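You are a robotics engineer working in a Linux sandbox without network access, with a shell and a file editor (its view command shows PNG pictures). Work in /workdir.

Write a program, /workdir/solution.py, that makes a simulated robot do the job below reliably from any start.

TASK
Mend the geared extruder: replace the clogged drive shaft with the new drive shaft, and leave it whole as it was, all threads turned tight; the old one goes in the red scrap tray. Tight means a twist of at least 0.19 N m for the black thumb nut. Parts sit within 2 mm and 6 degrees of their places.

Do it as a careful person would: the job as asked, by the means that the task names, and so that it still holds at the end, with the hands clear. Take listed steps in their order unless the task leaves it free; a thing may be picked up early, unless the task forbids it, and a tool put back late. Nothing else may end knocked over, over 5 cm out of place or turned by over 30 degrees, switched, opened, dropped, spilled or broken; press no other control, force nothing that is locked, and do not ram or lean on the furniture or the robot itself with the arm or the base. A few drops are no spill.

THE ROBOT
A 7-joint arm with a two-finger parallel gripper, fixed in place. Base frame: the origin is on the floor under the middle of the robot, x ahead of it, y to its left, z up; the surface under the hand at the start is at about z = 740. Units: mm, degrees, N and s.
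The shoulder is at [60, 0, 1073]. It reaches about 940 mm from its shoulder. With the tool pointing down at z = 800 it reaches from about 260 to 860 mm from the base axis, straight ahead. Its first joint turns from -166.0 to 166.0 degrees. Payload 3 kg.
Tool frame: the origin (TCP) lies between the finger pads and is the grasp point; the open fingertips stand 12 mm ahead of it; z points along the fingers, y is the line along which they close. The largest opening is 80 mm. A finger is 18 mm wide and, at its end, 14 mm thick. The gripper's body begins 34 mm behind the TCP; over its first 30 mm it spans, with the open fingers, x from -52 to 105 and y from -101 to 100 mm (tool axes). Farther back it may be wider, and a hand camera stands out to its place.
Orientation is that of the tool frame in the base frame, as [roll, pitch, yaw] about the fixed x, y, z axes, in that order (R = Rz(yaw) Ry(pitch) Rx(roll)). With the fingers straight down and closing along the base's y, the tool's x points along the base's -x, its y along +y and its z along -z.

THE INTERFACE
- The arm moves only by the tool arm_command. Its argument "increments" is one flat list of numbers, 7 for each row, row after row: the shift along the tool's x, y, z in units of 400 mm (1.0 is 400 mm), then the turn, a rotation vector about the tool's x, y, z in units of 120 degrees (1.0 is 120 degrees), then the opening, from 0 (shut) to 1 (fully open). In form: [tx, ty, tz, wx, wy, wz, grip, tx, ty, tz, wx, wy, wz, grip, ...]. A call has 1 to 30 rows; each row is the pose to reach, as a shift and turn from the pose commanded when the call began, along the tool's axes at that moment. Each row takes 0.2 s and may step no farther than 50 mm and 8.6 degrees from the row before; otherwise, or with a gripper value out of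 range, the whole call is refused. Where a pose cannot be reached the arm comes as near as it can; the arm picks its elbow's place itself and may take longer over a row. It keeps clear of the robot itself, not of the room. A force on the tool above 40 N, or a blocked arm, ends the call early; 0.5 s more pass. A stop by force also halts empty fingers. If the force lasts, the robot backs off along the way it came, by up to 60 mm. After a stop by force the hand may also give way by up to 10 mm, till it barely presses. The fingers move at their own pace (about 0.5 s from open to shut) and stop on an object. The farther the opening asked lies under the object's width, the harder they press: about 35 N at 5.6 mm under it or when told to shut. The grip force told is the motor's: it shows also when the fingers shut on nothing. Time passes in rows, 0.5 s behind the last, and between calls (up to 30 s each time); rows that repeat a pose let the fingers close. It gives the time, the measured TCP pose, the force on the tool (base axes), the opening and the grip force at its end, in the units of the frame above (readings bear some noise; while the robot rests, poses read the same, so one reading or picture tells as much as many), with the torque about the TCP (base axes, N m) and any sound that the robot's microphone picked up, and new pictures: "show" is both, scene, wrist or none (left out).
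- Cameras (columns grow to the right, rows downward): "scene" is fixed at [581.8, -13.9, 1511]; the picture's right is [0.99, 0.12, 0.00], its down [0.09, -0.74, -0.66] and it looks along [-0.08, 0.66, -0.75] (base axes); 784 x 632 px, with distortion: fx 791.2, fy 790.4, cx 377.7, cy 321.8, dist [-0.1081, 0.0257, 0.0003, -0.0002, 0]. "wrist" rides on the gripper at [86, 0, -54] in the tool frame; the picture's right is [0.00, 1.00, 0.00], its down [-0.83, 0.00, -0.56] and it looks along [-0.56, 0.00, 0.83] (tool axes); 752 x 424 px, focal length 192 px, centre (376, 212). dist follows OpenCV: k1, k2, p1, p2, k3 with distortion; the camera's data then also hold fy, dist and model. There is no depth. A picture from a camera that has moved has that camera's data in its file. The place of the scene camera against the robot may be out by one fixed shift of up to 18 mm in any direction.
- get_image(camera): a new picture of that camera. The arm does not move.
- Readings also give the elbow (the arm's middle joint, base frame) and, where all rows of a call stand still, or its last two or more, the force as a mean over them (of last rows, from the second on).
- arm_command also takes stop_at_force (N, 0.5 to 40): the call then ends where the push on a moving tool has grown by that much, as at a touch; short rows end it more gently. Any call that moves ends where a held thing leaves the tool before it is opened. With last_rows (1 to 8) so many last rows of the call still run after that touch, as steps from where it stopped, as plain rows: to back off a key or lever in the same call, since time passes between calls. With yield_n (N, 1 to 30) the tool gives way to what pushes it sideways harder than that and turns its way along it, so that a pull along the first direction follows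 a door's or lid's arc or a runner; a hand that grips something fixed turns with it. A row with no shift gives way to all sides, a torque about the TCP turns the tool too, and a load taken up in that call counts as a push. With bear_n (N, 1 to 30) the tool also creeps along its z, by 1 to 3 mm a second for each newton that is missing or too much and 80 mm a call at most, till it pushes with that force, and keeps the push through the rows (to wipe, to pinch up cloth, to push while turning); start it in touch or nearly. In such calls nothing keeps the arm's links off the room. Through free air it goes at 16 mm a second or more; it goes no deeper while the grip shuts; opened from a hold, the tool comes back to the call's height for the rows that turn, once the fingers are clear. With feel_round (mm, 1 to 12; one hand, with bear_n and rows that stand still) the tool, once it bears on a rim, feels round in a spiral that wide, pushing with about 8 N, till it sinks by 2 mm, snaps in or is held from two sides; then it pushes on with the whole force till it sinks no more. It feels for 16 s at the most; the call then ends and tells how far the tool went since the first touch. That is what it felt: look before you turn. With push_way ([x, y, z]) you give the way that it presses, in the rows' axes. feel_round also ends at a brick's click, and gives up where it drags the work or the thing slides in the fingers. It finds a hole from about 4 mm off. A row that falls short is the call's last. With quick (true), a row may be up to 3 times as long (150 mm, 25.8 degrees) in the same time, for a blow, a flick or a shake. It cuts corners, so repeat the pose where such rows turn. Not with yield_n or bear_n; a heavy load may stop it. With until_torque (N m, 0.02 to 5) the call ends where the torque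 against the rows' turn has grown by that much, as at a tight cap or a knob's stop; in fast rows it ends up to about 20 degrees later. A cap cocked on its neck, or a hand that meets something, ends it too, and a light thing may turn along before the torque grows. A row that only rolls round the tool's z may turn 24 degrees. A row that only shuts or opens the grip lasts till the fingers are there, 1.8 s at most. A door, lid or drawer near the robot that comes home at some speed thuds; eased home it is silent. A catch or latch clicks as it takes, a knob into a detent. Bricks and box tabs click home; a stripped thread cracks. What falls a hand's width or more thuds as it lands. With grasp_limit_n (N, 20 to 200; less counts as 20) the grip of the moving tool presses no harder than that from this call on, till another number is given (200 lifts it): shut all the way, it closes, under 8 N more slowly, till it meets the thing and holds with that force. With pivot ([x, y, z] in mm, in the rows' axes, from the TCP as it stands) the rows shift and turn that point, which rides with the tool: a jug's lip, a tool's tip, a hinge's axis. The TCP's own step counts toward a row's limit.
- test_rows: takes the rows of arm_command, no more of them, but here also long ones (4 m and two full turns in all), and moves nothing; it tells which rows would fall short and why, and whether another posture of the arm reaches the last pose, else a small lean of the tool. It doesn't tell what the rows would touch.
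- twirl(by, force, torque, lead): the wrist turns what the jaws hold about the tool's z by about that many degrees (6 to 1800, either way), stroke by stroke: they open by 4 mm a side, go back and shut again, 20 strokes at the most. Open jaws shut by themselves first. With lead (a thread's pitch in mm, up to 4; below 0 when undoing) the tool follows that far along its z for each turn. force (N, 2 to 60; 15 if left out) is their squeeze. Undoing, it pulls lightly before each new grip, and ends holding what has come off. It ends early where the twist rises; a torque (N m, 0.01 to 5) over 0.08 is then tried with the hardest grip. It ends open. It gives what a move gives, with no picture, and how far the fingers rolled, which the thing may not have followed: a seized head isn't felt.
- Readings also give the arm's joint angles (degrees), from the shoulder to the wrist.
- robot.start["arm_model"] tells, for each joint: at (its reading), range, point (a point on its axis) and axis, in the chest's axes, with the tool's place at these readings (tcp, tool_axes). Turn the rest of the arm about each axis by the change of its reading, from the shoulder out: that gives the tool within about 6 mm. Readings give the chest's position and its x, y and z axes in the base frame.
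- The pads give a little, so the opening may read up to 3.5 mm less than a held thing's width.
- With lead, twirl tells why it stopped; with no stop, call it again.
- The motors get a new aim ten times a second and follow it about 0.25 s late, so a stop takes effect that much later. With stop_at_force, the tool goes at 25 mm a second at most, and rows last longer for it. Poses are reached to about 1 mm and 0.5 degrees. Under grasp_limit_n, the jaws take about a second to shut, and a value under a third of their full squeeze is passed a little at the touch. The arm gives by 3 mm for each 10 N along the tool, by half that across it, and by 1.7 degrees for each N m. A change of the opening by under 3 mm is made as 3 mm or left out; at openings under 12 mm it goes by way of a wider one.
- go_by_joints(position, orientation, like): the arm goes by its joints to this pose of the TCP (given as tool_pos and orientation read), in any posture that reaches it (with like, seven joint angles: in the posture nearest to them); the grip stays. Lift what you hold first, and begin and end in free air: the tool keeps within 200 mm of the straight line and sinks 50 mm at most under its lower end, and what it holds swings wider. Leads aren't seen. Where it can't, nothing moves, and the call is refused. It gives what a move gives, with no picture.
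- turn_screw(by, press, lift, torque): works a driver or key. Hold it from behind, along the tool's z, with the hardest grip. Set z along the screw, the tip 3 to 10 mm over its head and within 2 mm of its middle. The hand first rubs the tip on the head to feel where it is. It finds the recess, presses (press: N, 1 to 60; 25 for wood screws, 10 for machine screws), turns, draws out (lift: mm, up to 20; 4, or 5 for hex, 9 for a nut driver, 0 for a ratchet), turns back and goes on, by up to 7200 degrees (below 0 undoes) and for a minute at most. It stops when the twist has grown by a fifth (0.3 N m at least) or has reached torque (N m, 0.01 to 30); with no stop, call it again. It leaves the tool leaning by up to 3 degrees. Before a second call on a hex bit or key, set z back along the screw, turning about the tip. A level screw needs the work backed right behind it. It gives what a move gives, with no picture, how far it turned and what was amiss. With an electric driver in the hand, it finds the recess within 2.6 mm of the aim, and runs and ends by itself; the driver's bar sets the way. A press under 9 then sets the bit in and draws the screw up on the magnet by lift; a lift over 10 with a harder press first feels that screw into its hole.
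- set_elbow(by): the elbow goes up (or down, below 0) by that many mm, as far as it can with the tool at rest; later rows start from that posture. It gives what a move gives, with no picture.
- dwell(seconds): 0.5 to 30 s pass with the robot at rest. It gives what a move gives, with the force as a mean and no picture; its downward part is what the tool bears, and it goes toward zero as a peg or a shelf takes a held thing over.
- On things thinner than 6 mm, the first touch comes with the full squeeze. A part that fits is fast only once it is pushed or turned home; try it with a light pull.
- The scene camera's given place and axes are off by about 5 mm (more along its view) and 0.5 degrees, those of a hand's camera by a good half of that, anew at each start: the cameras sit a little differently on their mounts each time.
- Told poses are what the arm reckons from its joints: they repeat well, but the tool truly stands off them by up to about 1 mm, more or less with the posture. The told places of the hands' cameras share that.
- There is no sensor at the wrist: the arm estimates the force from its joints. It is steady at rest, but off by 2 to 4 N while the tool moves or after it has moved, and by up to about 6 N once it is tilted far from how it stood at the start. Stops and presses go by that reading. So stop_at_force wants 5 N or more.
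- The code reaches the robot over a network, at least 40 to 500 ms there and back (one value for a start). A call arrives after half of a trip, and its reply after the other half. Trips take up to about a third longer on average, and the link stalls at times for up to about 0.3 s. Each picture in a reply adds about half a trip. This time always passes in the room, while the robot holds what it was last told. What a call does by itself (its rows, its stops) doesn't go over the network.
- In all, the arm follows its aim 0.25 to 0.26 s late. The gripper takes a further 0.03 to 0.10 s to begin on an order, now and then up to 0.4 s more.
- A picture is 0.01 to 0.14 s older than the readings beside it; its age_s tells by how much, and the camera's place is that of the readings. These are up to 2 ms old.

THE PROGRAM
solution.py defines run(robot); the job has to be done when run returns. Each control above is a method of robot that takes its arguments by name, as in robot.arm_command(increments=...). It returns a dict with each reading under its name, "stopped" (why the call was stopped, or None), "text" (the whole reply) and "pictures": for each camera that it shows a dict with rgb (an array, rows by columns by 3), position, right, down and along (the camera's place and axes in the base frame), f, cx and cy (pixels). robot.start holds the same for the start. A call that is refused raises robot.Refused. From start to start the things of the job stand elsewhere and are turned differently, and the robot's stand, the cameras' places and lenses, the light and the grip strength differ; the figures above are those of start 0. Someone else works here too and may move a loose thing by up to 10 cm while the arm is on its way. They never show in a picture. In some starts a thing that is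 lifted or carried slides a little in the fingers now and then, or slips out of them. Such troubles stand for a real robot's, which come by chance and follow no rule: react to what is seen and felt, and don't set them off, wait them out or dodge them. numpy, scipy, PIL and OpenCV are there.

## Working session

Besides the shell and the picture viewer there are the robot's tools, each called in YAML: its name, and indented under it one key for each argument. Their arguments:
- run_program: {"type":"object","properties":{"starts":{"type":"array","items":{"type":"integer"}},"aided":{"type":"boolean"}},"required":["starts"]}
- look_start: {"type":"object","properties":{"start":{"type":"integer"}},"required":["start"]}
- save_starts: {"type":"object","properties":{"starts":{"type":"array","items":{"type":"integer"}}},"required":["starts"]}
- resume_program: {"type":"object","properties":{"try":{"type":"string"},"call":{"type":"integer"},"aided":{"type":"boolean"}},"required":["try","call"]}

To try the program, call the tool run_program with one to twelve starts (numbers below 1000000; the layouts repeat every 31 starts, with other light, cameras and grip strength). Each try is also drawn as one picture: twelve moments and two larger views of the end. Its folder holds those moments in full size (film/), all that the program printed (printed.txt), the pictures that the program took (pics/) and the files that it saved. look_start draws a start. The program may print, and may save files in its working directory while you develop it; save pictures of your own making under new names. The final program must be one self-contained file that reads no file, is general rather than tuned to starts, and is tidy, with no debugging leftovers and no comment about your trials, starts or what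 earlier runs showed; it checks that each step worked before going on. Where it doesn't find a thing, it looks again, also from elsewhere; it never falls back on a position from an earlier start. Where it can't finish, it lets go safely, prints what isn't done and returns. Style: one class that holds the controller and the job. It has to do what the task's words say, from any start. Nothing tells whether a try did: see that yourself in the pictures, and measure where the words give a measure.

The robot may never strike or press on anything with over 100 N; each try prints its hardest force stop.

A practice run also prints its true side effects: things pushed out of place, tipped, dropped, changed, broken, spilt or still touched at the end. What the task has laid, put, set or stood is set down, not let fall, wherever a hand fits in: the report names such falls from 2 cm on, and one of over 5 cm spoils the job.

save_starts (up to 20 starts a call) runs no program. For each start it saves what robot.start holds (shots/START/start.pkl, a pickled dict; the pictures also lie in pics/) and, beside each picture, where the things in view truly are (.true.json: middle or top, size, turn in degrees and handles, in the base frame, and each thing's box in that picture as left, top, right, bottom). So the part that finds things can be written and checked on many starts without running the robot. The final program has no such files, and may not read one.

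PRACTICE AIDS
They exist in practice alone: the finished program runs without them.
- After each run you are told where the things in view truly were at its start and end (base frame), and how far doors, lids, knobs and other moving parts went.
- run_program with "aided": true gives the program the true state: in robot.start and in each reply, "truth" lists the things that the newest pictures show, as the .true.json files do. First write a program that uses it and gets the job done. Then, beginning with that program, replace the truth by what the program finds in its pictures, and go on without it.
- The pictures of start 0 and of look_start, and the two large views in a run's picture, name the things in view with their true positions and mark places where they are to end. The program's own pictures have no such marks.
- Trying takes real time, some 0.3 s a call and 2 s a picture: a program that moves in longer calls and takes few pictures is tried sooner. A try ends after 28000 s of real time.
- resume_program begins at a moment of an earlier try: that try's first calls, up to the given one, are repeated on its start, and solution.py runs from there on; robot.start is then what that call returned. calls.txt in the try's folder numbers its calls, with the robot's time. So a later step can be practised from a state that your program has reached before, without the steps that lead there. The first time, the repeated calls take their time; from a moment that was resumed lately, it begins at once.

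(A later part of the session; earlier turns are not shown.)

```bash
cd /workdir; cat src/b_parts.py src/c_see.py
```

```text
# ---------------------------------------------------------------- the things of the job

GEAR = join(
    prism(circle(30), 0, 11.4),
    prism(circle(11), 11.4, 25, LIGHT),
    marking(circle(11), 25, LIGHT, 0),
    marking(cogs(39, 28.3, 31.9, [(-0.33, 0), (-0.11, 1), (0.11, 1), (0.33, 0)], 90),
            11.4, LIGHT, 1, detail=2.3),
    *[marking(circle(5.86, x, y, 14), 11.4, LIGHT, -1) for x, y in circle(19.35, 0, 0, 6, 30)])

NUT = join(
    shape(prism(cogs(12, 12.3, 13.5, [(-0.41, 0), (-0.08, 1), (0.08, 1), (0.41, 0)]),
                4.9, 14.7, LIGHT, -1, spacing=10).edges),
    prism(circle(12.7), 4.9, 14.7),
    prism(circle(8), 0, 4.9),
    marking(circle(4.95, corners=16), 14.7, YELLOW, 1),
    spots(LIGHT, np.c_[circle(8.5, corners=6), np.full(6, 12)]))

COVER = join(
    prism(box(-76, 76, -15.9, 15.9, 9), 0.8, 9.4, GREEN, 1),
    *[marking(circle(radius), 10, GREEN, contrast, detail=2)
      for radius, contrast in ((10.65, -1), (9.05, 1), (5.55, -1))],
    *[marking(circle(3.6, x, corners=12), 10, GREEN, -1, detail=5) for x in (-61.5, 61.5)],
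    spots(GREEN, grid((-45, -20, 20, 45), (-6, 6), (8,))))

# The new shaft's hob is brass all over; the old one's is partly covered by the clog.
NEW_SHAFT, OLD_SHAFT = (join(
    prism(circle(3.95, corners=12), 0, 8.6, ANY, spacing=3),
    prism(circle(9.05, corners=24), 8.6, 26.2, *hob, spacing=3),
    prism(circle(3.9, corners=24), 26.2, 67.6, ANY, spacing=3),
    spots(YELLOW, grid((-4, 4), (-4, 4), (13, 25))),
    spots(YELLOW, [*grid([0], [0], (45, 55, 65)), *grid((-12, 12), (-12, 12), (19,))], False))
    for hob in ((YELLOW, 1), (ANY, 0)))

TRAY = join(
    shape(prism(box(-39, 39, -58.5, 58.5, 6), 0, 27, RED, 1).edges),
    prism(box(-39, 39, -58.5, 58.5), 0, 3),
    *[prism(box(x, x + 3, -58.5, 58.5), 0, 27) for x in (-39, 36)],
    *[prism(box(-39, 39, y, y + 3), 0, 27) for y in (-58.5, 55.5)],
    spots(RED, grid((-25, 25), (-45, 0, 45), (15,))))

# Base plate, block, idler, motor, pinion, hot end, and the two pillars with their studs.
BODY = join(
    prism(box(-84.5, 84.5, -44.3, 69.4), 0, 7.4, LIGHT, -1, spacing=10),
    prism(box(-76, 76, -34, 16), 7, 25),
    prism(circle(11, 0, -22, 8), 25, 38),
    prism(box(-21, 21, 19, 61), 7, 55),
    prism(circle(9.5, 0, 40.5, 8), 55, 76),
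    prism(box(76, 126, -12, 12), 0, 45),
    prism(box(-106, -76, -10, 10), 0, 8),
    *[prism(box(x, x + 26, -25, 16), 25, 46) for x in (-76, 50)],
    *[prism(circle(3, x, corners=6), 46, 67) for x in (-61.5, 61.5)])

WHOLE = join(BODY, placed(GEAR, shift(z=56)), placed(COVER, shift(z=46)),
             *[placed(NUT, shift(x, 0, 56)) for x in (-61.5, 61.5)],
             shape(solids=placed(OLD_SHAFT, shift(z=16)).solids))
WHOLE.spots = spots(GREEN, grid((-43, 43), (-8, 8), (54,))).spots

# The instruction card leans back behind the motor. The hand keeps in front of its whole plane.
CARD = placed(shape(marking(box(-210, 210, 0, 282), 0, LIGHT, 1).edges,
                    prism(box(-600, 600, 0, 300), -200, 0, spacing=600).solids), turn(x=70))

# Where loose things may lie, in the extruder's frame.
BENCH = (-300, 262, -315, 220)


@cache
def fingers(opening, margin=0.0):
    """The fingers and the gripper's body in the tool frame, with a margin round them."""
    half, side = opening / 2, margin / 2
    return join(prism(box(-32 - margin, 32 + margin, -101 - margin, 101 + margin), -110, margin - 34),
                *[prism(box(-9 - side, 9 + side, *sorted((way * half, way * (half + thick + side)))),
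                        z0, z1)
                  for way in (-1, 1) for thick, z0, z1 in ((15, -4, 12), (25, -34, -4))])


@cache
def hand(opening, margin):
    """The fingers, the body, the camera and the wrist."""
    return join(fingers(opening, margin),
                prism(box(-52 - margin, 110 + margin, -24 - margin, 24 + margin), -110, margin - 35),
                prism(circle(55 + margin, corners=8), -260, -110, spacing=25))


def grips(x, heights, yaws, tilts=(0,), backs=(0,)):
    """Tool poses in a part's frame, each with its cost. Earlier heights are the better ones."""
    return [(4 * heights.index(z) + abs(tilt) + back,
             turn(z=yaw) @ shift(x, 0, z) @ DOWN @ turn(y=tilt) @ shift(z=-back))
            for z, yaw, tilt, back in product(heights, yaws, tilts, backs)]


def loose(name, form, seat=None, period=0, width=0, holds=(), rests=()):
    """A loose thing.

    seat: its place in the extruder's frame
    period: the turn about its z after which it is the same again (0 for a round thing)
    width: its width between the fingers
    holds: the ways to grip it
    rests: the ways in which it can lie on the table, other than upright
    """
    return SimpleNamespace(name=name, form=form, seat=seat, period=period, width=width, holds=holds,
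                           rests=rests, pose=None)


class ExtruderMender:
    """The controller and the job.

    An InterruptedError is a mishap after which a step is tried again; a RuntimeError ends the job.
    """

    def __init__(self, robot):
        self.robot = robot
        self.shoulder = np.add(robot.start["chest position"], robot.start["arm_model"]["point"][0])
        self.mount = np.zeros(6)
        self.frame = self.held = self.grip = None
        self.jaws = robot.start["opening"]
        self.note(robot.start)
        self.aim = self.tool

        around = range(0, 360, 15)
        nut_holds = grips(0, (14,), around)
        shaft_holds = (grips(0, (56, 61, 48), around, (0, 8, -8, 16, -16, 24, -24))
                       + grips(0, (56,), range(0, 360, 90), (70, 76), (4, 6, 8, 10, 12)))
        lying = [shift(-26, 0, 10.2) @ turn(y=93.5)]
        self.gear = loose("big gear", GEAR, shift(z=56), 120, 22, grips(0, (25,), around))
        self.nuts = [loose(f"{side} thumb nut", NUT, shift(x, 0, 56), 30, 27, nut_holds)
                     for side, x in (("left", -61.5), ("right", 61.5))]
        self.cover = loose("bearing cover", COVER, shift(z=46), 180, 32, grips(36, (13,), (0, 180)))
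        self.old = loose("clogged drive shaft", OLD_SHAFT, shift(z=16), 0, 7.5, shaft_holds, lying)
        self.new = loose("new drive shaft", NEW_SHAFT, self.old.seat, 0, 7.5, shaft_holds, lying)
        self.tray = loose("scrap tray", TRAY, period=180)
        self.card = loose("instruction card", CARD)
        self.things = [self.gear, *self.nuts, self.cover, self.old, self.new, self.tray, self.card]

    # ------------------------------------------------------------ pictures

    def view(self, picture, tool=None):
        """A picture with its camera, split into brightness and three colour channels."""
        told = np.eye(4)
        told[:3] = np.transpose([picture[key] for key in ("right", "down", "along", "position")])
        rgb = cv2.GaussianBlur(picture["rgb"].astype(np.float32), (0, 0), 0.6)
        logs = np.log(rgb + 8)
        sample = logs[::4, ::4].reshape(-1, 3)
        logs -= np.median(sample - sample.mean(1, keepdims=True), 0) + np.median(sample)
        r, g, b = cv2.split(logs)
        colours = cv2.merge([logs.max(2),
                             np.clip(np.minimum(r, g) - b - np.maximum(g - r, 0), 0.1, 0.7),
                             np.clip(g - np.maximum(r, b), 0.05, 0.5),
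                             np.clip(r - np.maximum(g, b), 0.35, 1.0)])
        return SimpleNamespace(
            told=told, tool=tool, rgb=rgb, colours=colours, slopes={}, dist=picture.get("dist"),
            focus=np.array([picture["f"], picture.get("fy", picture["f"])]),
            centre=np.array([picture["cx"], picture["cy"]]) - 0.5,
            size=np.array(rgb.shape[1::-1]),
            blocks=[] if tool is None else placed(fingers(round(self.opening)), tool).solids)

    def look(self, camera="wrist"):
        picture = self.robot.get_image(camera=camera)["pictures"][camera]
        return self.view(picture, self.tool if camera == "wrist" else None)

    def camera(self, view, mount=None):
        """The camera's pose. The wrist camera's is corrected by how it really sits on the hand."""
        if view.tool is None:
            return view.told
        mount = self.mount if mount is None else mount
        return shift(*view.tool[:3, :3] @ mount[:3]) @ view.told @ turn(*mount[3:])

    def project(self, view, points, mount=None):
        camera = self.camera(view, mount)
        local = (points - camera[:3, 3]) @ camera[:3, :3]
        xy = local[..., :2] / np.maximum(local[..., 2:], 1)
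        if view.dist is not None:
            square = np.minimum((xy * xy).sum(-1, keepdims=True), 1)
            xy = xy * (1 + view.dist[0] * square + view.dist[1] * square ** 2)
        return xy * view.focus + view.centre

    def outline(self, form, pose, view, others, finest):
        """The edges that should show, without detail of under so many pixels.

        Gives their points, outward normals in the picture, channels and contrasts.
        """
        thing, eye = placed(form, pose), self.camera(view)[:3, 3]
        edges = thing.edges
        rays, at = eye - edges[:, :3], self.project(view, edges[:, :3])
        first, second = ((rays * edges[:, i:i + 3]).sum(1) > 0 for i in (6, 9))
        edges = edges[np.where(edges[:, 14] > 0, first, first != second)
                      & (edges[:, 15] * view.focus[0] > finest * norm(rays, axis=1))
                      & ((at > 2) & (at < view.size - 3)).all(1)]
        edges = edges[~hidden(edges[:, :3], eye, [*thing.solids, *view.blocks, *others])]
        points = edges[:, :3]
        outward = edges[:, 9:12] + edges[:, 6:9] * (1 - edges[:, 14:15])
        along, out = (self.project(view, points + 0.1 * way) - self.project(view, points)
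                      for way in (edges[:, 3:6], outward))
        normals = along[:, ::-1] * [1, -1] / np.maximum(norm(along, axis=1, keepdims=True), 1e-9)
        normals *= np.sign((normals * out).sum(1, keepdims=True))
        return points, normals, edges[:, 12].astype(int), edges[:, 13]

    @staticmethod
    def pixels(view, at):
        """The row and column indices of these places in a picture."""
        at = np.clip(np.rint(at), 0, view.size - 1).astype(int)
        return at[..., 1], at[..., 0]

    def agreement(self, view, at, normals, channels, contrasts, blur):
        """How well the picture's edges at these places lie as expected, from 0 to 1."""
        if blur not in view.slopes:
            smooth = cv2.GaussianBlur(view.colours, (0, 0), blur)
            slope = np.stack([np.gradient(smooth, axis=1), np.gradient(smooth, axis=0)], -1)
            steepest = norm(slope, axis=-1).argmax(-1)[..., None, None]
            slope = np.concatenate([slope, np.take_along_axis(slope, steepest, 2)], 2)
            slope /= np.sqrt((slope ** 2).sum(-1, keepdims=True) + (0.04 / (blur + 0.5)) ** 2)
            slope[[0, -1]] = slope[:, [0, -1]] = 0
            view.slopes[blur] = slope
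        fall = -(view.slopes[blur][(*self.pixels(view, at), channels)] * normals).sum(-1)
        return np.where(contrasts == 0, np.abs(fall), np.maximum(fall * contrasts, 0)) ** 4

    def tinted(self, form, pose, offsets, view):
        """For each shift of a pose, whether the picture has the thing's colour there."""
        if not len(form.spots):
            return np.ones(len(offsets), bool)
        channels, wanted = form.spots[:, 3].astype(int), form.spots[:, 4] > 0
        at = self.project(view, apply(pose, form.spots[:, :3]) + offsets[:, None])
        values = view.colours[(*self.pixels(view, at), channels)]
        shows = np.where(channels == LIGHT, values < -0.3, values > np.array([0, 0.2, 0.12, 0.5])[channels])
        shows &= ((at > 0) & (at < view.size)).all(-1)
        return (shows[:, wanted].mean(1) > 0.3) & (shows[:, ~wanted].sum(1) < 3)

    def search(self, form, poses, offsets, view, others, blur):
        """Try each pose at each shift. Gives the best of every 40 mm tile, best first."""
        tiles = np.unique(np.rint(offsets / 40), axis=0, return_inverse=True)[1].ravel()
        found = []
        for pose in poses:
            likely = self.tinted(form, pose, offsets, view)
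            for tile in np.unique(tiles[likely]):
                group = offsets[likely & (tiles == tile)]
                middle = group.mean(0)
                edges = self.outline(form, shift(*middle) @ pose, view, others, 6 * blur)
                points, *looks = (column[::len(column) // 120 + 1] for column in edges)
                at = self.project(view, points + (group - middle)[:, None])
                worth = self.agreement(view, at, *looks, blur).sum(1) / (len(points) + 10)
                found.append((worth.max(), shift(*group[worth.argmax()]) @ pose))
        return [pose for _, pose in sorted(found, key=lambda item: -item[0])]

    def matches(self, form, pose, view, others, reach):
        """Pair the expected edge points with the picture's edges within so many pixels.

        Gives the points in the thing's frame, their normals, where they are seen, weights and channels.
        """
        points, normals, *looks = self.outline(form, pose, view, others, 1.4 * reach)
        if not len(points):
            return points, normals, normals, np.zeros(0), looks[0]
        steps = np.arange(-reach - 1, reach + 1.01, 0.5)
        expected = self.project(view, points)
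        at = expected + steps[:, None, None] * normals
        profile = cv2.remap(view.rgb, at.astype(np.float32), None, cv2.INTER_CUBIC,
                            borderMode=cv2.BORDER_REPLICATE)
        rise = norm(profile[2:] - profile[:-2], axis=2)
        agree = self.agreement(view, at[2:-2], normals, *looks, 0.7)
        agree *= (rise[1:-1] >= rise[2:]) & (rise[1:-1] > rise[:-2]) & (agree > 0.15)
        best = (agree * np.sqrt(rise[1:-1]) * np.exp(-0.5 * (steps[2:-2, None] / reach) ** 2)).argmax(0)
        each = np.arange(len(points))
        a, b, c = (rise[best + i, each] for i in range(3))
        off = steps[best + 2] + np.clip(0.25 * (a - c) / np.minimum(a - 2 * b + c, -1e-6), -0.5, 0.5)
        seen = expected + off[:, None] * normals
        return apply(inv(pose), points), normals, seen, agree[best, each], looks[0]

    def fit(self, form, pose, views, others, slack, axes=None, reaches=(4, 2.5, 1.5)):
        """Bring a thing's edges onto those in the pictures. Gives a score from 0 to 1 and the pose.

        slack: how far the pose may be off along and about the axes (six values), and optionally
            how far the wrist camera's mount may be (six more), which is then corrected too
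        """
        axes = shift(*pose[:3, 3]) if axes is None else axes
        slack, start, mount = np.r_[slack, np.zeros(12 - len(slack))], pose, self.mount

        def unpack(guess):
            change = np.zeros(12)
            change[slack > 0] = guess * slack[slack > 0]
            moved = axes @ shift(*change[:3]) @ turn(*change[3:6]) @ inv(axes) @ start
            return moved, mount + change[6:]

        def misses(guess):
            moved, fitted = unpack(guess)
            return np.concatenate([((self.project(view, apply(moved, points), fitted) - seen) * normals).sum(1)
                                   for view, (points, normals, seen, *_) in zip(views, pairs)])

        def cost(guess):
            scaled = weights * misses(guess) / (reach / 4)
            return np.r_[reach / 4 * np.sign(scaled) * np.sqrt(np.log1p(scaled ** 2)), 0.7 * guess]

        guess = np.zeros(np.count_nonzero(slack))
        for reach in reaches:
            pairs = [self.matches(form, pose, view, others, reach) for view in views]
            weights, channels = (np.concatenate([pair[i] for pair in pairs]) for i in (3, 4))
            guess = least_squares(cost, guess, max_nfev=15).x
            pose, self.mount = unpack(guess)
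        counts = np.bincount(channels, minlength=1)
        scores = np.bincount(channels, weights * np.exp(-misses(guess) ** 2), 1) / (counts + 5)
        return (gmean(scores[counts > 4] + 0.01) if counts.max() > 20 else 0.0), pose
```

```bash
cd /workdir; cat src/d_move.py src/e_find.py
```

```text
    # ------------------------------------------------------------ moving

    def note(self, reply):
        """Keep the readings of a reply, and notice when the held part is gone."""
        self.tool = shift(*reply["tool_pos"])
        self.tool[:3, :3] = Rotation.from_euler("xyz", reply["orientation"], degrees=True).as_matrix()
        self.opening, self.stopped = reply["opening"], reply["stopped"] or ""
        if self.held:
            part = self.held
            part.pose = self.tool @ inv(self.grip)
            if "left the tool" in self.stopped or self.opening < part.width / 3:
                self.held = None
                raise InterruptedError(f"the {part.name} slipped out of the fingers")

    def order(self, control, aim=None, **arguments):
        """Call a control. The next rows start from its aim, or from where it ended short of that."""
        reply = getattr(self.robot, control)(**arguments)
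        try:
            self.note(reply)
        finally:
            reached = aim is not None and not self.stopped and "out of reach" not in reply["text"]
            self.aim = aim if reached else self.tool
        return reply

    def rows(self, poses):
        steps = [inv(self.aim) @ pose for pose in poses]
        return [float(value) for step in steps
                for value in (*step[:3, 3] / 400, *rotvec(step) / 120, self.jaws / 80)]

    def azimuth(self, pose):
        return bearing(pose[:3, 3] - self.shoulder)

    def roll(self, pose):
        """About how the arm's last joint stands with the tool at this pose."""
        return wrap(self.azimuth(pose) - bearing(pose[:2, 1]) + 135) - 45

    def path(self, start, goal, step):
        """Poses along the straight line, turning the way round that the last joint allows."""
        swing = wrap(self.azimuth(goal) - self.azimuth(start)) - self.roll(goal) + self.roll(start)
        tilt = rotvec(inv(start) @ turn(z=-swing) @ goal)
        line = goal[:3, 3] - start[:3, 3]
        count = int(max(norm(line) / step, (abs(swing) + norm(tilt)) / 7.5)) + 1
        poses = []
        for share in np.arange(1, count + 1) / count:
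            poses.append(turn(z=swing * share) @ start @ turn(*tilt * share))
            poses[-1][:3, 3] = start[:3, 3] + line * share
        return poses

    def follow(self, goal, step, **options):
        """Go straight toward a pose until it is reached or the arm stops short of it."""
        poses = self.path(self.aim, goal, step)
        for first in range(0, len(poses), 22):
            rows = poses[first:first + 22]
            self.order("arm_command", rows[-1], increments=self.rows(rows + rows[-1:]), **options)
            if self.aim is not rows[-1]:
                return

    def move(self, goal):
        """Go straight to a pose through free air."""
        if np.allclose(goal, self.aim, atol=1e-3):
            return
        self.follow(goal, 25 if self.held else 40)
        if self.stopped or norm(self.tool[:3, 3] - goal[:3, 3]) > 4:
            raise InterruptedError(self.stopped or "the arm fell short of a pose")

    def lower(self, goal, force=7):
        """Go down gently as far as a pose or a touch. Gives how far above the pose it ended."""
        self.follow(goal, 3, stop_at_force=force)
        return self.tool[2, 3] - goal[2, 3]

    def rise(self, height):
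        self.move(shift(z=height) @ self.aim)

    def set_jaws(self, opening):
        self.jaws = opening
        self.order("arm_command", self.aim, increments=self.rows([self.aim] * 3))

    def release(self):
        part, self.held = self.held, None
        self.set_jaws(part.width + SPARE_OPENING)

    # ------------------------------------------------------------ planning

    def surroundings(self, without=None):
        """The extruder and the loose things where they were last seen, but for the held one."""
        return join(placed(BODY, self.frame),
                    *[placed(thing.form, thing.pose) for thing in self.things
                      if thing.pose is not None and thing is not without and thing is not self.held])

    def is_free(self, tool, others, opening, margin, room=0.0):
        """Whether the hand keeps a margin to everything, and the held part this much room."""
        mine = placed(hand(round(opening), margin), tool)
        if (mine.skin[:, 2].min() < self.frame[2, 3]
                or gap(mine.skin, others.solids) < 0 or gap(others.skin, mine.solids) < 0):
            return False
        if not (self.held and room):
            return True
        load = placed(self.held.form, tool @ inv(self.grip))
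        return gap(load.skin, others.solids) > room and gap(others.skin, load.solids) > room

    def in_reach(self, tool):
        """Whether the wrist is neither too far out nor too near, nor turned to the end."""
        wrist = tool[:3, 3] - 210 * tool[:3, 2] - self.shoulder
        along = wrist @ tool[:3, 2]
        across = norm(wrist - along * tool[:3, 2])
        return 290 < np.hypot(along, across - 88) + 88 < 790 and -196 < self.roll(tool) < 105

    def choose(self, options, opening, target=None, room=0.0):
        """The best of some tool poses, each given with a cost, that is in reach and has room."""
        others, now = self.surroundings(target), self.roll(self.tool)
        ranked = [(cost + lean(pose @ DOWN) / 2 + abs(self.roll(pose)) / 15
                   + abs(self.roll(pose) - now) / 20 + 50 / margin, margin, pose)
                  for cost, pose in options if self.in_reach(pose) for margin in (10, 5, 2)]
        for _, margin, pose in sorted(ranked, key=lambda item: item[0]):
            if self.is_free(pose, others, opening, margin, room):
                return pose
        raise RuntimeError("no pose of the hand is both in reach and clear")

    def clear_height(self, poses, others):
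        """By how much these poses have to be raised to pass over everything."""
        sway = 0.1 * norm(self.held.form.skin - self.grip[:3, 3], axis=1).max() if self.held else 0
        height = 0
        for pose in poses:
            while height < 200 and not self.is_free(shift(z=height) @ pose, others,
                                                    self.opening, 5, 5 + sway):
                height += 5
        return height

    def travel(self, goal):
        """Go up, across and down to a pose, no higher than is needed."""
        level = max(self.aim[2, 3], goal[2, 3])
        start, end = (shift(z=level - pose[2, 3]) @ pose for pose in (self.aim, goal))
        over = shift(z=self.clear_height([start] + self.path(start, end, 12), self.surroundings()))
        for pose in (over @ start, over @ end, goal):
            self.move(pose)

    def upright(self, x, y, z, yaw=0):
        """The tool pointing down at a place in the extruder's frame, its camera to the front."""
        return self.frame @ shift(x, y, z) @ turn(z=90 + yaw) @ DOWN

    def outward(self, azimuth, radius, height):
        """The tool pointing down at a place round the shoulder, its camera to the robot."""
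        return shift(*self.shoulder[:2]) @ turn(z=azimuth) @ shift(radius, 0, height) @ DOWN

    def swing(self, goal, like):
        """Go to a pose by the joints, in a posture like this one. False if that is refused."""
        try:
            self.order("go_by_joints", position=goal[:3, 3].tolist(), like=[float(q) for q in like],
                       orientation=Rotation.from_matrix(goal[:3, :3]).as_euler("xyz", True).tolist())
        except self.robot.Refused:
            return False
        return True

    def unhook(self):
        """Get the forearm out from behind the stand's mast: swing back, fold, turn and unfold."""
        behind = (self.azimuth(self.tool) + more for more in (20, 35, 50, 65))
        if not any(self.swing(self.outward(azimuth, 400, 1100),
                              [min(azimuth, 160), -30, max(azimuth - 160, 0), 140, 0, 65, 0])
                   for azimuth in behind):
            raise RuntimeError("the arm can't leave its posture")
        fold = [(400, 1100), (380, 1250), (300, 1350), (200, 1380), (130, 1380), (90, 1380)]
        stops = [(170, *fold[0])] + [(180, *place) for place in fold]
        stops += [(azimuth, *fold[-1]) for azimuth in range(160, 79, -20)]
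        for stop in stops + [(80, 200, 1380), (80, 300, 1300), (80, 400, 1100)]:
            self.follow(self.outward(*stop), 40)

    def swing_to(self, goal):
        """Go to a pose high over the table and take the ordinary posture, elbow up."""
        like = [self.azimuth(goal), 0, 0, 110, 0, 70, 0]
        if not self.swing(goal, like):
            self.unhook()
            if not self.swing(goal, like):
                raise RuntimeError("the arm can't get to the extruder")

    # ------------------------------------------------------------ finding things

    def spot_extruder(self, view):
        """Look for the whole extruder anywhere in reach. Gives its frame, or None."""
        cells = grid(np.arange(-900, 960, 4), np.arange(-900, 900, 4), [TABLE_HEIGHT])
        cells = cells[np.abs(norm((cells - self.shoulder)[:, :2], axis=1) - 600) < 300]
        found = self.search(WHOLE, [turn(z=yaw) for yaw in range(0, 360, 8)], cells, view, [], 2)
        fits = [self.fit(WHOLE, pose, [view], [], (8, 8, 8, 1, 1, 4), reaches=(6, 4, 2.5, 1.5))
                for pose in found[:6]]
        score, pose = max(fits, key=lambda item: item[0], default=(0, None))
        if score < 0.3:
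            return None
        # Only the base plate tells the front from the back.
        score, pose = max((self.fit(BODY, way, [view], placed(WHOLE, way).solids, (1, 1, 0, 0, 0, 0.5))
                           for way in (pose, pose @ turn(z=180))), key=lambda item: item[0])
        return shift(*pose[:2, 3], TABLE_HEIGHT) @ turn(z=bearing(pose[:2, 0])) if score > 0.3 else None

    def find_extruder(self):
        """Find the extruder with the scene camera, or else by looking round with the hand's."""
        self.frame = self.spot_extruder(self.view(self.robot.start["pictures"]["scene"]))
        first = self.azimuth(self.tool)
        azimuths = sorted(range(-120, 121, 40), key=lambda azimuth: abs(azimuth - first))
        for azimuth, camera in product(azimuths, ("wrist", "scene")):
            if self.frame is not None:
                return
            self.swing_to(self.outward(azimuth, 520, TABLE_HEIGHT + 310))
            self.frame = self.spot_extruder(self.look(camera))
        raise RuntimeError("the extruder isn't to be seen")

    def measure_extruder(self):
        """Fix the extruder's frame and the wrist camera's mount from several views and a touch."""
        reach = norm((self.frame[:3, 3] - self.shoulder)[:2])
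        self.swing_to(self.outward(self.azimuth(self.frame), reach - 170, TABLE_HEIGHT + 260))
        self.rise(-70)
        views = [self.look()]
        near = grid(np.arange(-45, 45, 2.5), np.arange(-45, 45, 2.5))
        found = self.search(WHOLE, [self.frame @ turn(z=yaw) for yaw in (-3, 0, 3)], near, views[0], [], 1.5)
        if not found:
            raise RuntimeError("the hand's camera doesn't see the extruder")
        self.frame = self.fit(WHOLE, found[0], views, [], (5, 5, 0, 0, 0, 3))[1]
        for place in ((20, 0, 125, -85), (-20, 0, 125, 85), (0, 20, 125)):
            self.move(self.upright(*place))
            views.append(self.look())
        self.frame = self.fit(WHOLE, self.frame, views, [], (5, 5, 0, 0, 0, 3, 3, 3, 10, 0.5, 0.5, 0.5),
                              reaches=(10, 6, 4, 2.5))[1]
        self.jaws = self.gear.width + SPARE_OPENING
        self.move(self.upright(0, 0, 110))
        on_disc = self.upright(0, 0, 79.4)
        self.frame = shift(z=self.lower(shift(z=-15) @ on_disc) - 15) @ self.frame
        if not self.stopped:
            raise RuntimeError("the fingers don't feel the big gear")
        self.rise(HOVER)
        score, self.frame = self.fit(WHOLE, self.frame, views, [], (3, 3, 0, 0, 0, 2, 3, 3, 10, 0.5, 0.5, 0.5),
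                                     reaches=(6, 4, 2.5, 1.5))
        if score < 0.4:
            raise RuntimeError("the pictures of the extruder don't agree")
        for part in (self.gear, *self.nuts, self.cover, self.old):
            part.pose = self.frame @ part.seat
        self.find_card(views[1:])
        for thing in (self.tray, self.new):
            score, pose = max((self.spot(thing, view) for view in views), key=lambda item: item[0])
            thing.pose = pose if score > 0.2 else None
            if score < 0.5:
                self.seek(thing)

    def find_card(self, views):
        """Find the instruction card, if one stands behind the extruder."""
        behind = grid(range(-150, 151, 10), range(90, 280, 3)) @ self.frame[:3, :3].T
        others = self.surroundings().solids
        found = self.search(CARD, [self.frame @ turn(z=yaw) for yaw in range(-12, 13, 2)],
                            behind, views[-1], others, 2)
        score, pose = max((self.fit(CARD, pose, views, others, (10, 5, 0, 0, 0, 2), reaches=(6, 4, 2.5))
                           for pose in found[:6]), key=lambda item: item[0])
        self.card.pose = pose if score > 0.1 else None

    def best_fit(self, thing, poses, view):
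        """Refine some guesses of a thing's pose. Gives the score and the pose of the best."""
        others, fits = self.surroundings(thing).solids, [(0, None)]
        for pose in poses:
            slack = (2, 2, 0, 0, 0, 4 * bool(thing.period)) if lean(pose) < 1 else (2, 2, 0.3, 2, 2, 4)
            fits.append(self.fit(thing.form, pose, [view], others, slack))
        return max(fits, key=lambda item: item[0])

    def confirm(self, thing, view):
        """Whether a thing is within a few mm of where it was thought to be; refines its pose."""
        yaws = range(-16, 15, 4) if thing.period else [0]
        found = self.search(thing.form, [thing.pose @ turn(z=yaw) for yaw in yaws],
                            grid(range(-7, 8), range(-7, 8)), view, self.surroundings(thing).solids, 1)
        score, pose = self.best_fit(thing, [thing.pose] + found[:3], view)
        if score > 0.3:
            thing.pose = pose
        return score > 0.3

    def spot(self, thing, view):
        """The score and pose of the best match of a thing anywhere on the table in this picture."""
        cells = grid(np.arange(*BENCH[:2], 2.5), np.arange(*BENCH[2:], 2.5)) @ self.frame[:3, :3].T
        cells = cells[norm(cells + self.frame[:3, 3] - self.camera(view)[:3, 3], axis=1) < 380]
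        poses = [turn(z=yaw) for yaw in range(0, thing.period or 1, 6)]
        poses += [turn(z=yaw) @ rest for rest in thing.rests for yaw in range(0, 360, 8)]
        others = self.surroundings(thing).solids
        found = self.search(thing.form, [self.frame @ pose for pose in poses], cells, view, others, 1.5)
        middle = thing.form.skin.mean(0, keepdims=True)
        found = [pose for pose in found[:40] if gap(apply(pose, middle), others) > 2]
        return self.best_fit(thing, found[:8], view)

    def seek(self, thing):
        """Look for a thing from above: where it last was, then from all round the extruder."""
        places = [(0, -100), (0, 110), (-170, -80), (170, -80), (-170, 90), (170, 90), (0, -240)]
        if thing.pose is not None:
            places.insert(0, (inv(self.frame) @ thing.pose)[:2, 3])
        for x, y in places:
            options = [(abs(back) / 3, self.upright(x, y - back, 150) @ turn(y=tilt))
                       for back in range(-90, 181, 30) for tilt in (0, -15)]
            self.travel(self.choose(options, self.opening))
            score, pose = self.spot(thing, self.look())
            if score > 0.38:
                thing.pose = pose
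                return
        raise RuntimeError(f"the {thing.name} isn't to be seen")

    def check_grip(self):
        """See how the held part sits in the fingers: it may have slid or turned between them."""
        part, view = self.held, self.look()
        offsets = grid(range(-4, 5), [0], range(-8, 21)) @ self.tool[:3, :3].T
        turned = [self.tool @ turn(y=pitch) @ inv(self.grip) @ turn(z=yaw) for pitch in range(-24, 25, 4)
                  for yaw in (range(0, 30, 6) if part.form is NUT else [0])]
        guesses = [part.pose] + self.search(part.form, turned, offsets, view, [], 1)[:4]
        slack = (0.5, 0.2, 2, 0.3, 2, 3 if 0 < part.period < 180 else 0)
        fits = [self.fit(part.form, pose, [view], [], slack, self.tool) for pose in guesses]
        score, pose = max(fits, key=lambda item: item[0] + 0.04 * (item is fits[0])
                          - 0.03 * abs((inv(self.tool) @ item[1] @ self.grip)[0, 3]))
        moved = norm(apply(pose, part.form.skin) - apply(part.pose, part.form.skin), axis=1).max()
        if score > 0.25 and (part.period or moved > 2):
            part.pose, self.grip = pose, inv(pose) @ self.tool
```

```bash
cd /workdir; cat src/f_job.py; cat dev/hook.py dev/ed.py dev/t0.py dev/lg
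```

```text
    # ------------------------------------------------------------ handling a part

    def approach(self, thing, plan):
        """Hover over a tool pose that is planned from a thing's place, and see that it is there."""
        for _ in range(4):
            goal, before = plan(), thing.pose
            self.travel(shift(z=HOVER) @ goal)
            if self.confirm(thing, self.look()):
                moved = (thing.pose - before)[:3, 3]
                goal = shift(*moved) @ goal if thing.period < 180 else thing.pose @ inv(before) @ goal
                self.move(shift(z=HOVER) @ goal)
                return goal
            self.seek(thing)
        raise InterruptedError(f"the {thing.name} wasn't where it had been seen")

    def reach_for(self, part):
        """Bring the open fingers round a part. Gives how they will hold it."""
        self.jaws = part.width + SPARE_OPENING
        goal = self.approach(part, lambda: self.choose(
            [(cost, part.pose @ hold) for cost, hold in part.holds], self.jaws, part))
        if self.lower(goal) > 3:
            self.rise(HOVER)
            raise InterruptedError(f"the fingers met something over the {part.name}")
        x, _, z = (inv(goal) @ self.tool)[:3, 3]
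        return inv(part.pose) @ goal @ shift(x, 0, z)

    def on_stud(self, nut):
        return norm((inv(self.frame @ nut.seat) @ nut.pose)[:2, 3]) < 4

    def pick(self, part):
        """Grip a part; a nut on its stud is unscrewed first."""
        grip = self.reach_for(part)
        off = (inv(self.frame) @ part.pose - part.seat)[:3, 3]
        if norm(off) < 1.5:
            part.seat[:3, 3] += off
        if part.form is NUT and self.on_stud(part):
            self.unscrew(part)
        self.set_jaws(0)
        if abs(self.opening - part.width + 1) > 2.5:
            self.set_jaws(part.width + SPARE_OPENING)
            self.rise(HOVER)
            raise InterruptedError(f"the fingers didn't close on the {part.name}")
        self.held, self.grip = part, grip
        part.pose = self.tool @ inv(grip)

    def unscrew(self, nut):
        for _ in range(6):
            self.order("twirl", by=-1800, force=30, lead=-1)
            if "come off" in self.stopped or "hold nothing" in self.stopped:
                return
        raise RuntimeError(f"the {nut.name} doesn't come off")

    def put_down(self, goal):
        """Lower the held part until it stands, and let go of it."""
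        if self.lower(shift(z=-6) @ goal) > 22:
            self.rise(HOVER)
            raise InterruptedError(f"the {self.held.name} met something on its way down")
        self.release()
        self.rise(HOVER)

    def park(self, part):
        """Set the held part on a clear spot of the table in front of the extruder."""
        here = inv(self.frame) @ part.pose
        options = [(norm(place - here[:3, 3] * (1, 1, 0)) / 3,
                    self.frame @ shift(*place) @ turn(z=yaw) @ self.grip)
                   for place in grid(range(-180, 181, 20), range(-240, -89, 15))
                   for yaw in bearing(here[:2, 0]) + np.arange(0, 360, 30)]
        goal = self.choose(options, part.width + SPARE_OPENING, room=28)
        pose = goal @ inv(self.grip)
        self.travel(shift(z=HOVER) @ goal)
        self.check_grip()
        self.move(shift(z=15) @ pose @ self.grip)
        self.put_down(pose @ self.grip)
        part.pose = pose

    def ways_into_tray(self):
        """Tool poses that bring the held shaft onto the tray's floor, the flatter the better."""
        square = turn(z=90 - bearing(self.grip[:2, 1]))
        options = []
        for slant, way, spin in product((90, 75, 60, 45, 35, 0), (70, 90, 110, 250, 270, 290), (0, 180)):
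            pose = turn(z=way) @ shift(x=-32 * bool(slant)) @ turn(y=slant) @ turn(z=spin) @ square
            pose = shift(z=4 - apply(pose, OLD_SHAFT.skin)[:, 2].min()) @ pose
            tool = self.tray.pose @ pose @ self.grip
            if lean(tool @ DOWN) < 47:
                options.append((90 - slant + abs(wrap(way - 90, 180)) / 4, tool))
        return options

    def in_tray(self, shaft):
        ends = apply(inv(self.tray.pose) @ shaft.pose, [(0, 0, 0), (0, 0, 69)])
        return (np.abs(ends[:, :2]) < (41, 61)).all()

    def scrap(self, shaft):
        """Lay the held shaft in the tray."""
        opening = shaft.width + SPARE_OPENING
        goal = self.approach(self.tray, lambda: self.choose(self.ways_into_tray(), opening))
        pose = goal @ inv(self.grip)
        self.check_grip()
        self.move(shift(z=HOVER) @ pose @ self.grip)
        self.put_down(pose @ self.grip)
        self.seek(shaft)
        if not self.in_tray(shaft):
            raise InterruptedError(f"the {shaft.name} isn't in the tray")

    def present(self, part, height):
        """Bring the held part over its seat. Gives the pose that it is to have at this height."""
        seat = self.frame @ shift(z=height) @ part.seat
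        options = [(0, seat @ turn(z=yaw) @ self.grip) for yaw in range(0, 360, part.period or 15)]
        goal = self.choose(options, part.width + SPARE_OPENING)
        self.travel(shift(z=self.clear_height([goal], self.surroundings())) @ goal)
        return goal @ inv(self.grip)

    def slide_on(self, pose, depth, sure):
        """From this depth above a pose, lower the held part. True if it came as near as is sure."""
        self.move(shift(z=depth) @ pose @ self.grip)
        return self.lower(shift(z=-4) @ pose @ self.grip) - 4 < sure

    def insert(self, part, height, depth, sure):
        """Put the held part on or into its seat, which it enters by so many mm."""
        pose = self.present(part, height)
        for x, y in ((0, 0), *circle(1.4, corners=6), (0, 0), *circle(2.8, corners=12)):
            self.check_grip()
            self.move(shift(x, y, part.pose[2, 3] - pose[2, 3]) @ pose @ self.grip)
            if self.slide_on(shift(x, y) @ pose, depth + 5, sure):
                return
            self.rise(pose[2, 3] + depth + 8 - part.pose[2, 3])
        raise InterruptedError(f"the {part.name} doesn't go to its seat")

    def leave_seated(self, part, height=0):
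        """Let go of the held part and see that it sits where it should."""
        self.release()
        self.rise(HOVER)
        seat = self.frame @ shift(z=height) @ part.seat
        part.pose = seat @ turn(z=bearing((inv(seat) @ part.pose)[:2, 0]))
        if not self.confirm(part, self.look()) or norm((part.pose - seat)[:2, 3]) > 2.5:
            raise InterruptedError(f"the {part.name} doesn't sit right")

    def fit_shaft(self, shaft):
        self.insert(shaft, 0, 10, 4.5)
        self.leave_seated(shaft)

    def fit_cover(self, cover):
        self.insert(cover, 0, 39, 4)
        self.leave_seated(cover)

    def fit_nut(self, nut):
        self.insert(nut, 6, 5, 2.5)
        self.leave_seated(nut, 6)

    def fit_gear(self, gear):
        """Find the turn at which the gear takes the shaft's hexagon, then mesh it with the pinion."""
        pose = self.present(gear, 0)
        yaws = (0, 8.6, 17.1, 25.7, -25.7, -17.1, -8.6)
        for (x, y), yaw in product(((0, 0), (0, 0), *circle(1.3, corners=5)), yaws):
            if not yaw:
                self.check_grip()
            if self.slide_on(shift(x, y, 19) @ pose @ turn(z=yaw), 14, 3):
                break
            self.rise(pose[2, 3] + 34 - gear.pose[2, 3])
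        else:
            raise RuntimeError("the big gear doesn't go onto the shaft")
        if not any(self.slide_on(shift(x, y) @ pose @ turn(z=yaw), 14, 4) for yaw in (0, 2.3, -2.3, 4.6, -4.6)):
            raise RuntimeError("the big gear doesn't mesh")
        self.leave_seated(gear)

    def wrench(self, start, twist):
        """One slow stroke with the hardest grip. True if it ended at this twist."""
        self.move(start)
        poses = [start @ turn(z=1.5 * row) for row in range(30)]
        opening, self.jaws = self.jaws, 0
        self.order("arm_command", poses[-1], increments=self.rows(poses), until_torque=twist)
        reached = "torque" in self.stopped
        self.set_jaws(opening)
        return reached

    def tighten(self, nut):
        """Run a nut down its stud, then wrench it until three strokes have ended at a firm twist."""
        grip = self.reach_for(nut)
        for _ in range(6):
            self.order("twirl", by=1800, force=30, lead=1, torque=TIGHT_TWIST)
            if "torque asked for" in self.stopped:
                break
        start = shift(z=(self.frame @ nut.seat - nut.pose)[2, 3]) @ nut.pose @ grip
        firm = 0
        for stroke in range(10):
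            firm += self.wrench(start @ turn(z=11 * stroke % 30), TIGHT_TWIST + 0.1 * (stroke < 5))
            if firm == 3:
                break
        else:
            raise InterruptedError(f"the {nut.name} doesn't get tight")
        self.rise(HOVER)
        nut.pose = seat = self.frame @ nut.seat
        if not self.confirm(nut, self.look()) or norm((nut.pose - seat)[:2, 3]) > 1.5:
            raise InterruptedError(f"the {nut.name} hasn't come down onto the cover")

    # ------------------------------------------------------------ the job

    def carry(self, part, deliver):
        """Pick a part and hand it to a step. After a mishap, find it and do so again."""
        for _ in range(7):
            try:
                if not self.held:
                    self.pick(part)
                return deliver(part)
            except InterruptedError as mishap:
                print(f"Trying again: {mishap}.")
                if not self.held:
                    self.set_jaws(part.width + SPARE_OPENING)
                    self.seek(part)
        raise RuntimeError(f"the {part.name} can't be brought to its place")

    def steps(self):
        """The job as a list of what is to be done and how."""
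        taken_off = [self.gear, *self.nuts, self.cover]
        steps = [("find the extruder", self.find_extruder), ("measure it", self.measure_extruder)]
        steps += [(f"take off the {part.name}", self.carry, part, self.park) for part in taken_off]
        steps += [("scrap the clogged drive shaft", self.carry, self.old, self.scrap),
                  ("put in the new drive shaft", self.carry, self.new, self.fit_shaft),
                  ("put on the bearing cover", self.carry, self.cover, self.fit_cover)]
        for nut in self.nuts:
            steps += [(f"put on the {nut.name}", self.carry, nut, self.fit_nut),
                      (f"tighten the {nut.name}", self.tighten, nut)]
        return steps + [("put on the big gear", self.carry, self.gear, self.fit_gear)]

    def withdraw(self):
        """Set down what is still held and take the hand away."""
        if self.held:
            with suppress(InterruptedError, RuntimeError):
                self.park(self.held)
        with suppress(InterruptedError):
            if self.held:
                self.lower(shift(z=-150) @ self.tool)
                self.release()
        with suppress(InterruptedError):
            self.rise(max(0, TABLE_HEIGHT + 200 - self.tool[2, 3]))

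    def run(self):
        to_do = self.steps()
        try:
            while to_do:
                _, step, *arguments = to_do[0]
                step(*arguments)
                to_do.pop(0)
            print("The extruder is mended.")
        except (InterruptedError, RuntimeError, self.robot.Refused) as trouble:
            print(f"Giving up: {trouble}. Not done: {'; '.join(step[0] for step in to_do)}.")
        self.withdraw()


def run(robot):
    ExtruderMender(robot).run()


# ---- development only
import pickle, time, traceback, sys, re
class Rec:
    def __init__(s, robot):
        s.r = robot; s.start = robot.start; s.Refused = robot.Refused; s.n = 0; s.truth = {}; s.t = 0
        s.log = open('log.txt', 'w'); s.f = open('rec.pkl', 'wb'); pickle.dump(('start', {}, robot.start), s.f); s.see(robot.start)
    def see(s, o):
        s.t = o.get('time_s', s.t)
        if o.get('truth'): s.truth = o['truth']
    def say(s, *a): print(f'{s.n} t{s.t:.0f}', *a, file=s.log, flush=True)
    def __getattr__(s, name):
        def call(**kw):
            s.n += 1
            try: o = getattr(s.r, name)(**kw)
            except s.Refused as e:
                pickle.dump((name, kw, str(e)), s.f); s.say(name, 'REFUSED', str(e)[:200]); raise
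            pickle.dump((name, kw, o), s.f); s.f.flush(); s.see(o)
            if name == 'test_rows': s.say(name, o['text'][:300])
            elif name != 'get_image':
                m = s.m; p = np.array(o['tool_pos']); p = apply(inv(m.frame), p) if m.frame is not None else p
                s.say('  ', sys._getframe(3).f_code.co_name + '>' + sys._getframe(2).f_code.co_name, name[:5], p.round(1), 'q7', o['joint angles'][6], 'F', o['contact_force'], 'op', o['opening'],
                      re.sub('stopped in (row \\d+): the force on the tool changed.*', r'TOUCH', o['stopped'] or '')[:60], [l[-70:] for l in o['text'].split('\n') if l.startswith(('out of', 'fingers rolled', 'sound', 'heard', 'felt'))] or '')
            return o
        return call
def _wrap():
    C = ExtruderMender
    def rel(s, T): 
        L = inv(s.frame) @ T; return f'{L[:3,3].round(1)} yaw {bearing(L[:2,0]):.1f} lean {lean(L):.1f}'
    def true(s, th):
        key = {'big': 'big white', 'lef': 'thumb nut', 'rig': 'thumb nut', 'bea': 'cover', 'clo': 'clogged', 'new': 'new drive', 'scr': 'tray'}[th.name[:3]]
        h = {'big': 12.5, 'lef': 7.5, 'rig': 7.5, 'bea': 5, 'clo': 34.5, 'new': 34.5, 'scr': 27}[th.name[:3]]
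        c = [t for t in s.robot.truth if key in t['name']]
        if not c or th.pose is None: return ''
        me = apply(th.pose, [0, 0, h]); t = min(c, key=lambda t: norm(me - t.get('centre', t.get('top'))))
        return f"err {((me - t.get('centre', t.get('top'))) @ s.frame[:3,:3]).round(1)} true yaw {wrap(t['yaw'] - bearing(s.frame[:2,0])):.0f} tilt {t.get('tilt')}"
    fit, adopt, grip, carry, meas = C.fit, C.best_fit, C.check_grip, C.carry, C.measure_extruder
    def fit2(s, *a, **k):
        r = fit(s, *a, **k); s.sc.append(round(float(r[0]), 2)); return r
    def adopt2(s, th, *a):
        s.sc = []; r = adopt(s, th, *a)
        s.robot.say(sys._getframe(1).f_code.co_name.upper(), th.name, s.sc, *((rel(s, r[1]), true(s, SimpleNamespace(name=th.name, pose=r[1]))) if r[1] is not None else ())); return r
    def grip2(s):
        s.sc = []; g = s.grip; grip(s); d = inv(s.grip) @ g
        s.robot.say('GRIP', s.held.name, s.sc, 'moved', d[:3, 3].round(1), rotvec(d).round(1), true(s, s.held))
    def carry2(s, p, d):
        s.robot.say('CARRY', p.name, d.__name__); return carry(s, p, d)
    def meas2(s):
        meas(s); s.robot.say('FRAME', s.frame[:3, 3].round(2), round(bearing(s.frame[:2, 0]), 2), s.mount.round(2), 'CARD', rel(s, s.card.pose) if s.card.pose is not None else None)
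    C.fit, C.best_fit, C.check_grip, C.carry, C.measure_extruder, C.sc = fit2, adopt2, grip2, carry2, meas2, []
_wrap()
def run(robot):
    np.set_printoptions(suppress=True)
    r = Rec(robot)
    if 'arm_model' not in r.start: r.start = {**r.start, 'arm_model': {'point': [[60.3, 0, 0]]}}
    r.m = ExtruderMender(r)
    try: EXPERIMENT(r.m, r) if 'EXPERIMENT' in globals() else r.m.run()
    except Exception: print(traceback.format_exc()[-900:])
    print('t', r.t, 'calls', r.n, 'cpu', round(time.process_time()))
def sub(f,a,b,n=1):
    s=open(f).read(); assert a in s,(f,a); open(f,'w').write(s.replace(a,b) if n==0 else s.replace(a,b,n))
def between(f,a,b,new):
    s=open(f).read(); i=s.index(a); j=s.index(b,i) if b else len(s); open(f,'w').write(s[:i]+new+s[j:])
A,B,C,D,E,F=['/workdir/src/'+x+'.py' for x in('a_geometry','b_parts','c_see','d_move','e_find','f_job')]
H='/workdir/dev/hook.py'
import pickle,json,glob,time,sys,re
exec(''.join(open(f).read() for f in sorted(glob.glob('/workdir/src/[a-f]_*.py'))))
np.set_printoptions(suppress=True,precision=2,linewidth=170)
class Fake:
    class Refused(Exception): pass
def records(run):
    f=open(f'/workdir/runs/{run}/rec.pkl','rb'); out=[]
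    while True:
        try: out.append(pickle.load(f))
        except EOFError: return out
def setup(run):
    """a mender with the frame and mount of that try, and its wrist views by call number"""
    rec=records(run); r=Fake(); r.start=rec[0][2]; m=ExtruderMender(r); views={}
    log=open(f'/workdir/runs/{run}/log.txt').read(); k=re.search(r'FRAME \[(.*?)\] (\S+) \[(.*?)\]',log)
    if k: m.frame=shift(*map(float,k[1].split()))@turn(z=float(k[2])); m.mount=np.array(k[3].split(),float)
    for i,(name,kw,o) in enumerate(rec):
        if isinstance(o,str) or name=='test_rows': continue
        if name=='get_image':
            if 'wrist' in o['pictures']:
                v=views[i]=m.view(o['pictures']['wrist'],m.tool); v.truth=o.get('truth'); v.opening=m.opening
        else: m.note(o)
    return m,views
def truth(m,v,key):
    return [(apply(inv(m.frame),t.get('centre',t.get('top'))).round(1),round(wrap(t['yaw']-bearing(m.frame[:2,0]))),t.get('tilt')) for t in v.truth if key in t['name']]
def draw(s,items,view,scale=4,pad=15,others=(),dots=True):
    pts=[(s.project(view,s.outline(t,T,view,others,2)[0])) for t,T in items]; A=np.vstack(pts)
    if not len(A): return np.zeros((9,9,3),'u1')
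    lo=np.maximum(A.min(0).astype(int)-pad,0); hi=np.minimum(A.max(0).astype(int)+pad,view.rgb.shape[1::-1])
    im=cv2.resize((255*(view.rgb[lo[1]:hi[1],lo[0]:hi[0]].clip(0,255)/255)**.6).astype('u1'),None,fx=scale,fy=scale,interpolation=cv2.INTER_CUBIC)
    if dots:
      for p in (A-lo+.5)*scale-.5: cv2.circle(im,tuple(np.rint(p).astype(int)),1,(255,0,255),-1)
    return im
def sheet(ims,out='/tmp/a.png',W=1400):
    rows=[];row=[];w=0
    for im in ims:
        im=im[:,:W]
        if w+im.shape[1]>W and row: rows.append(row);row=[];w=0
        row.append(im);w+=im.shape[1]
    rows.append(row); R=[]
    for row in rows:
        h=max(i.shape[0] for i in row); r=np.hstack([cv2.copyMakeBorder(i,0,h-i.shape[0],0,0,0) for i in row]); R.append(cv2.copyMakeBorder(r,0,0,0,W-r.shape[1],0))
    cv2.imwrite(out,np.vstack(R)[...,::-1])
#!/bin/bash
grep -v "move>follow\|set_jaws" /workdir/runs/$1/log.txt | sed 's/ arm_c//; s/  */ /g; s/lower>follow/low/; s/drive shaft/shaft/; s/thumb nut/nut/; s/the twist at the wrist rose to the torque asked for/TORQUE/; s/fingers rolled/rolled/' | cut -c1-${2:-160}
```

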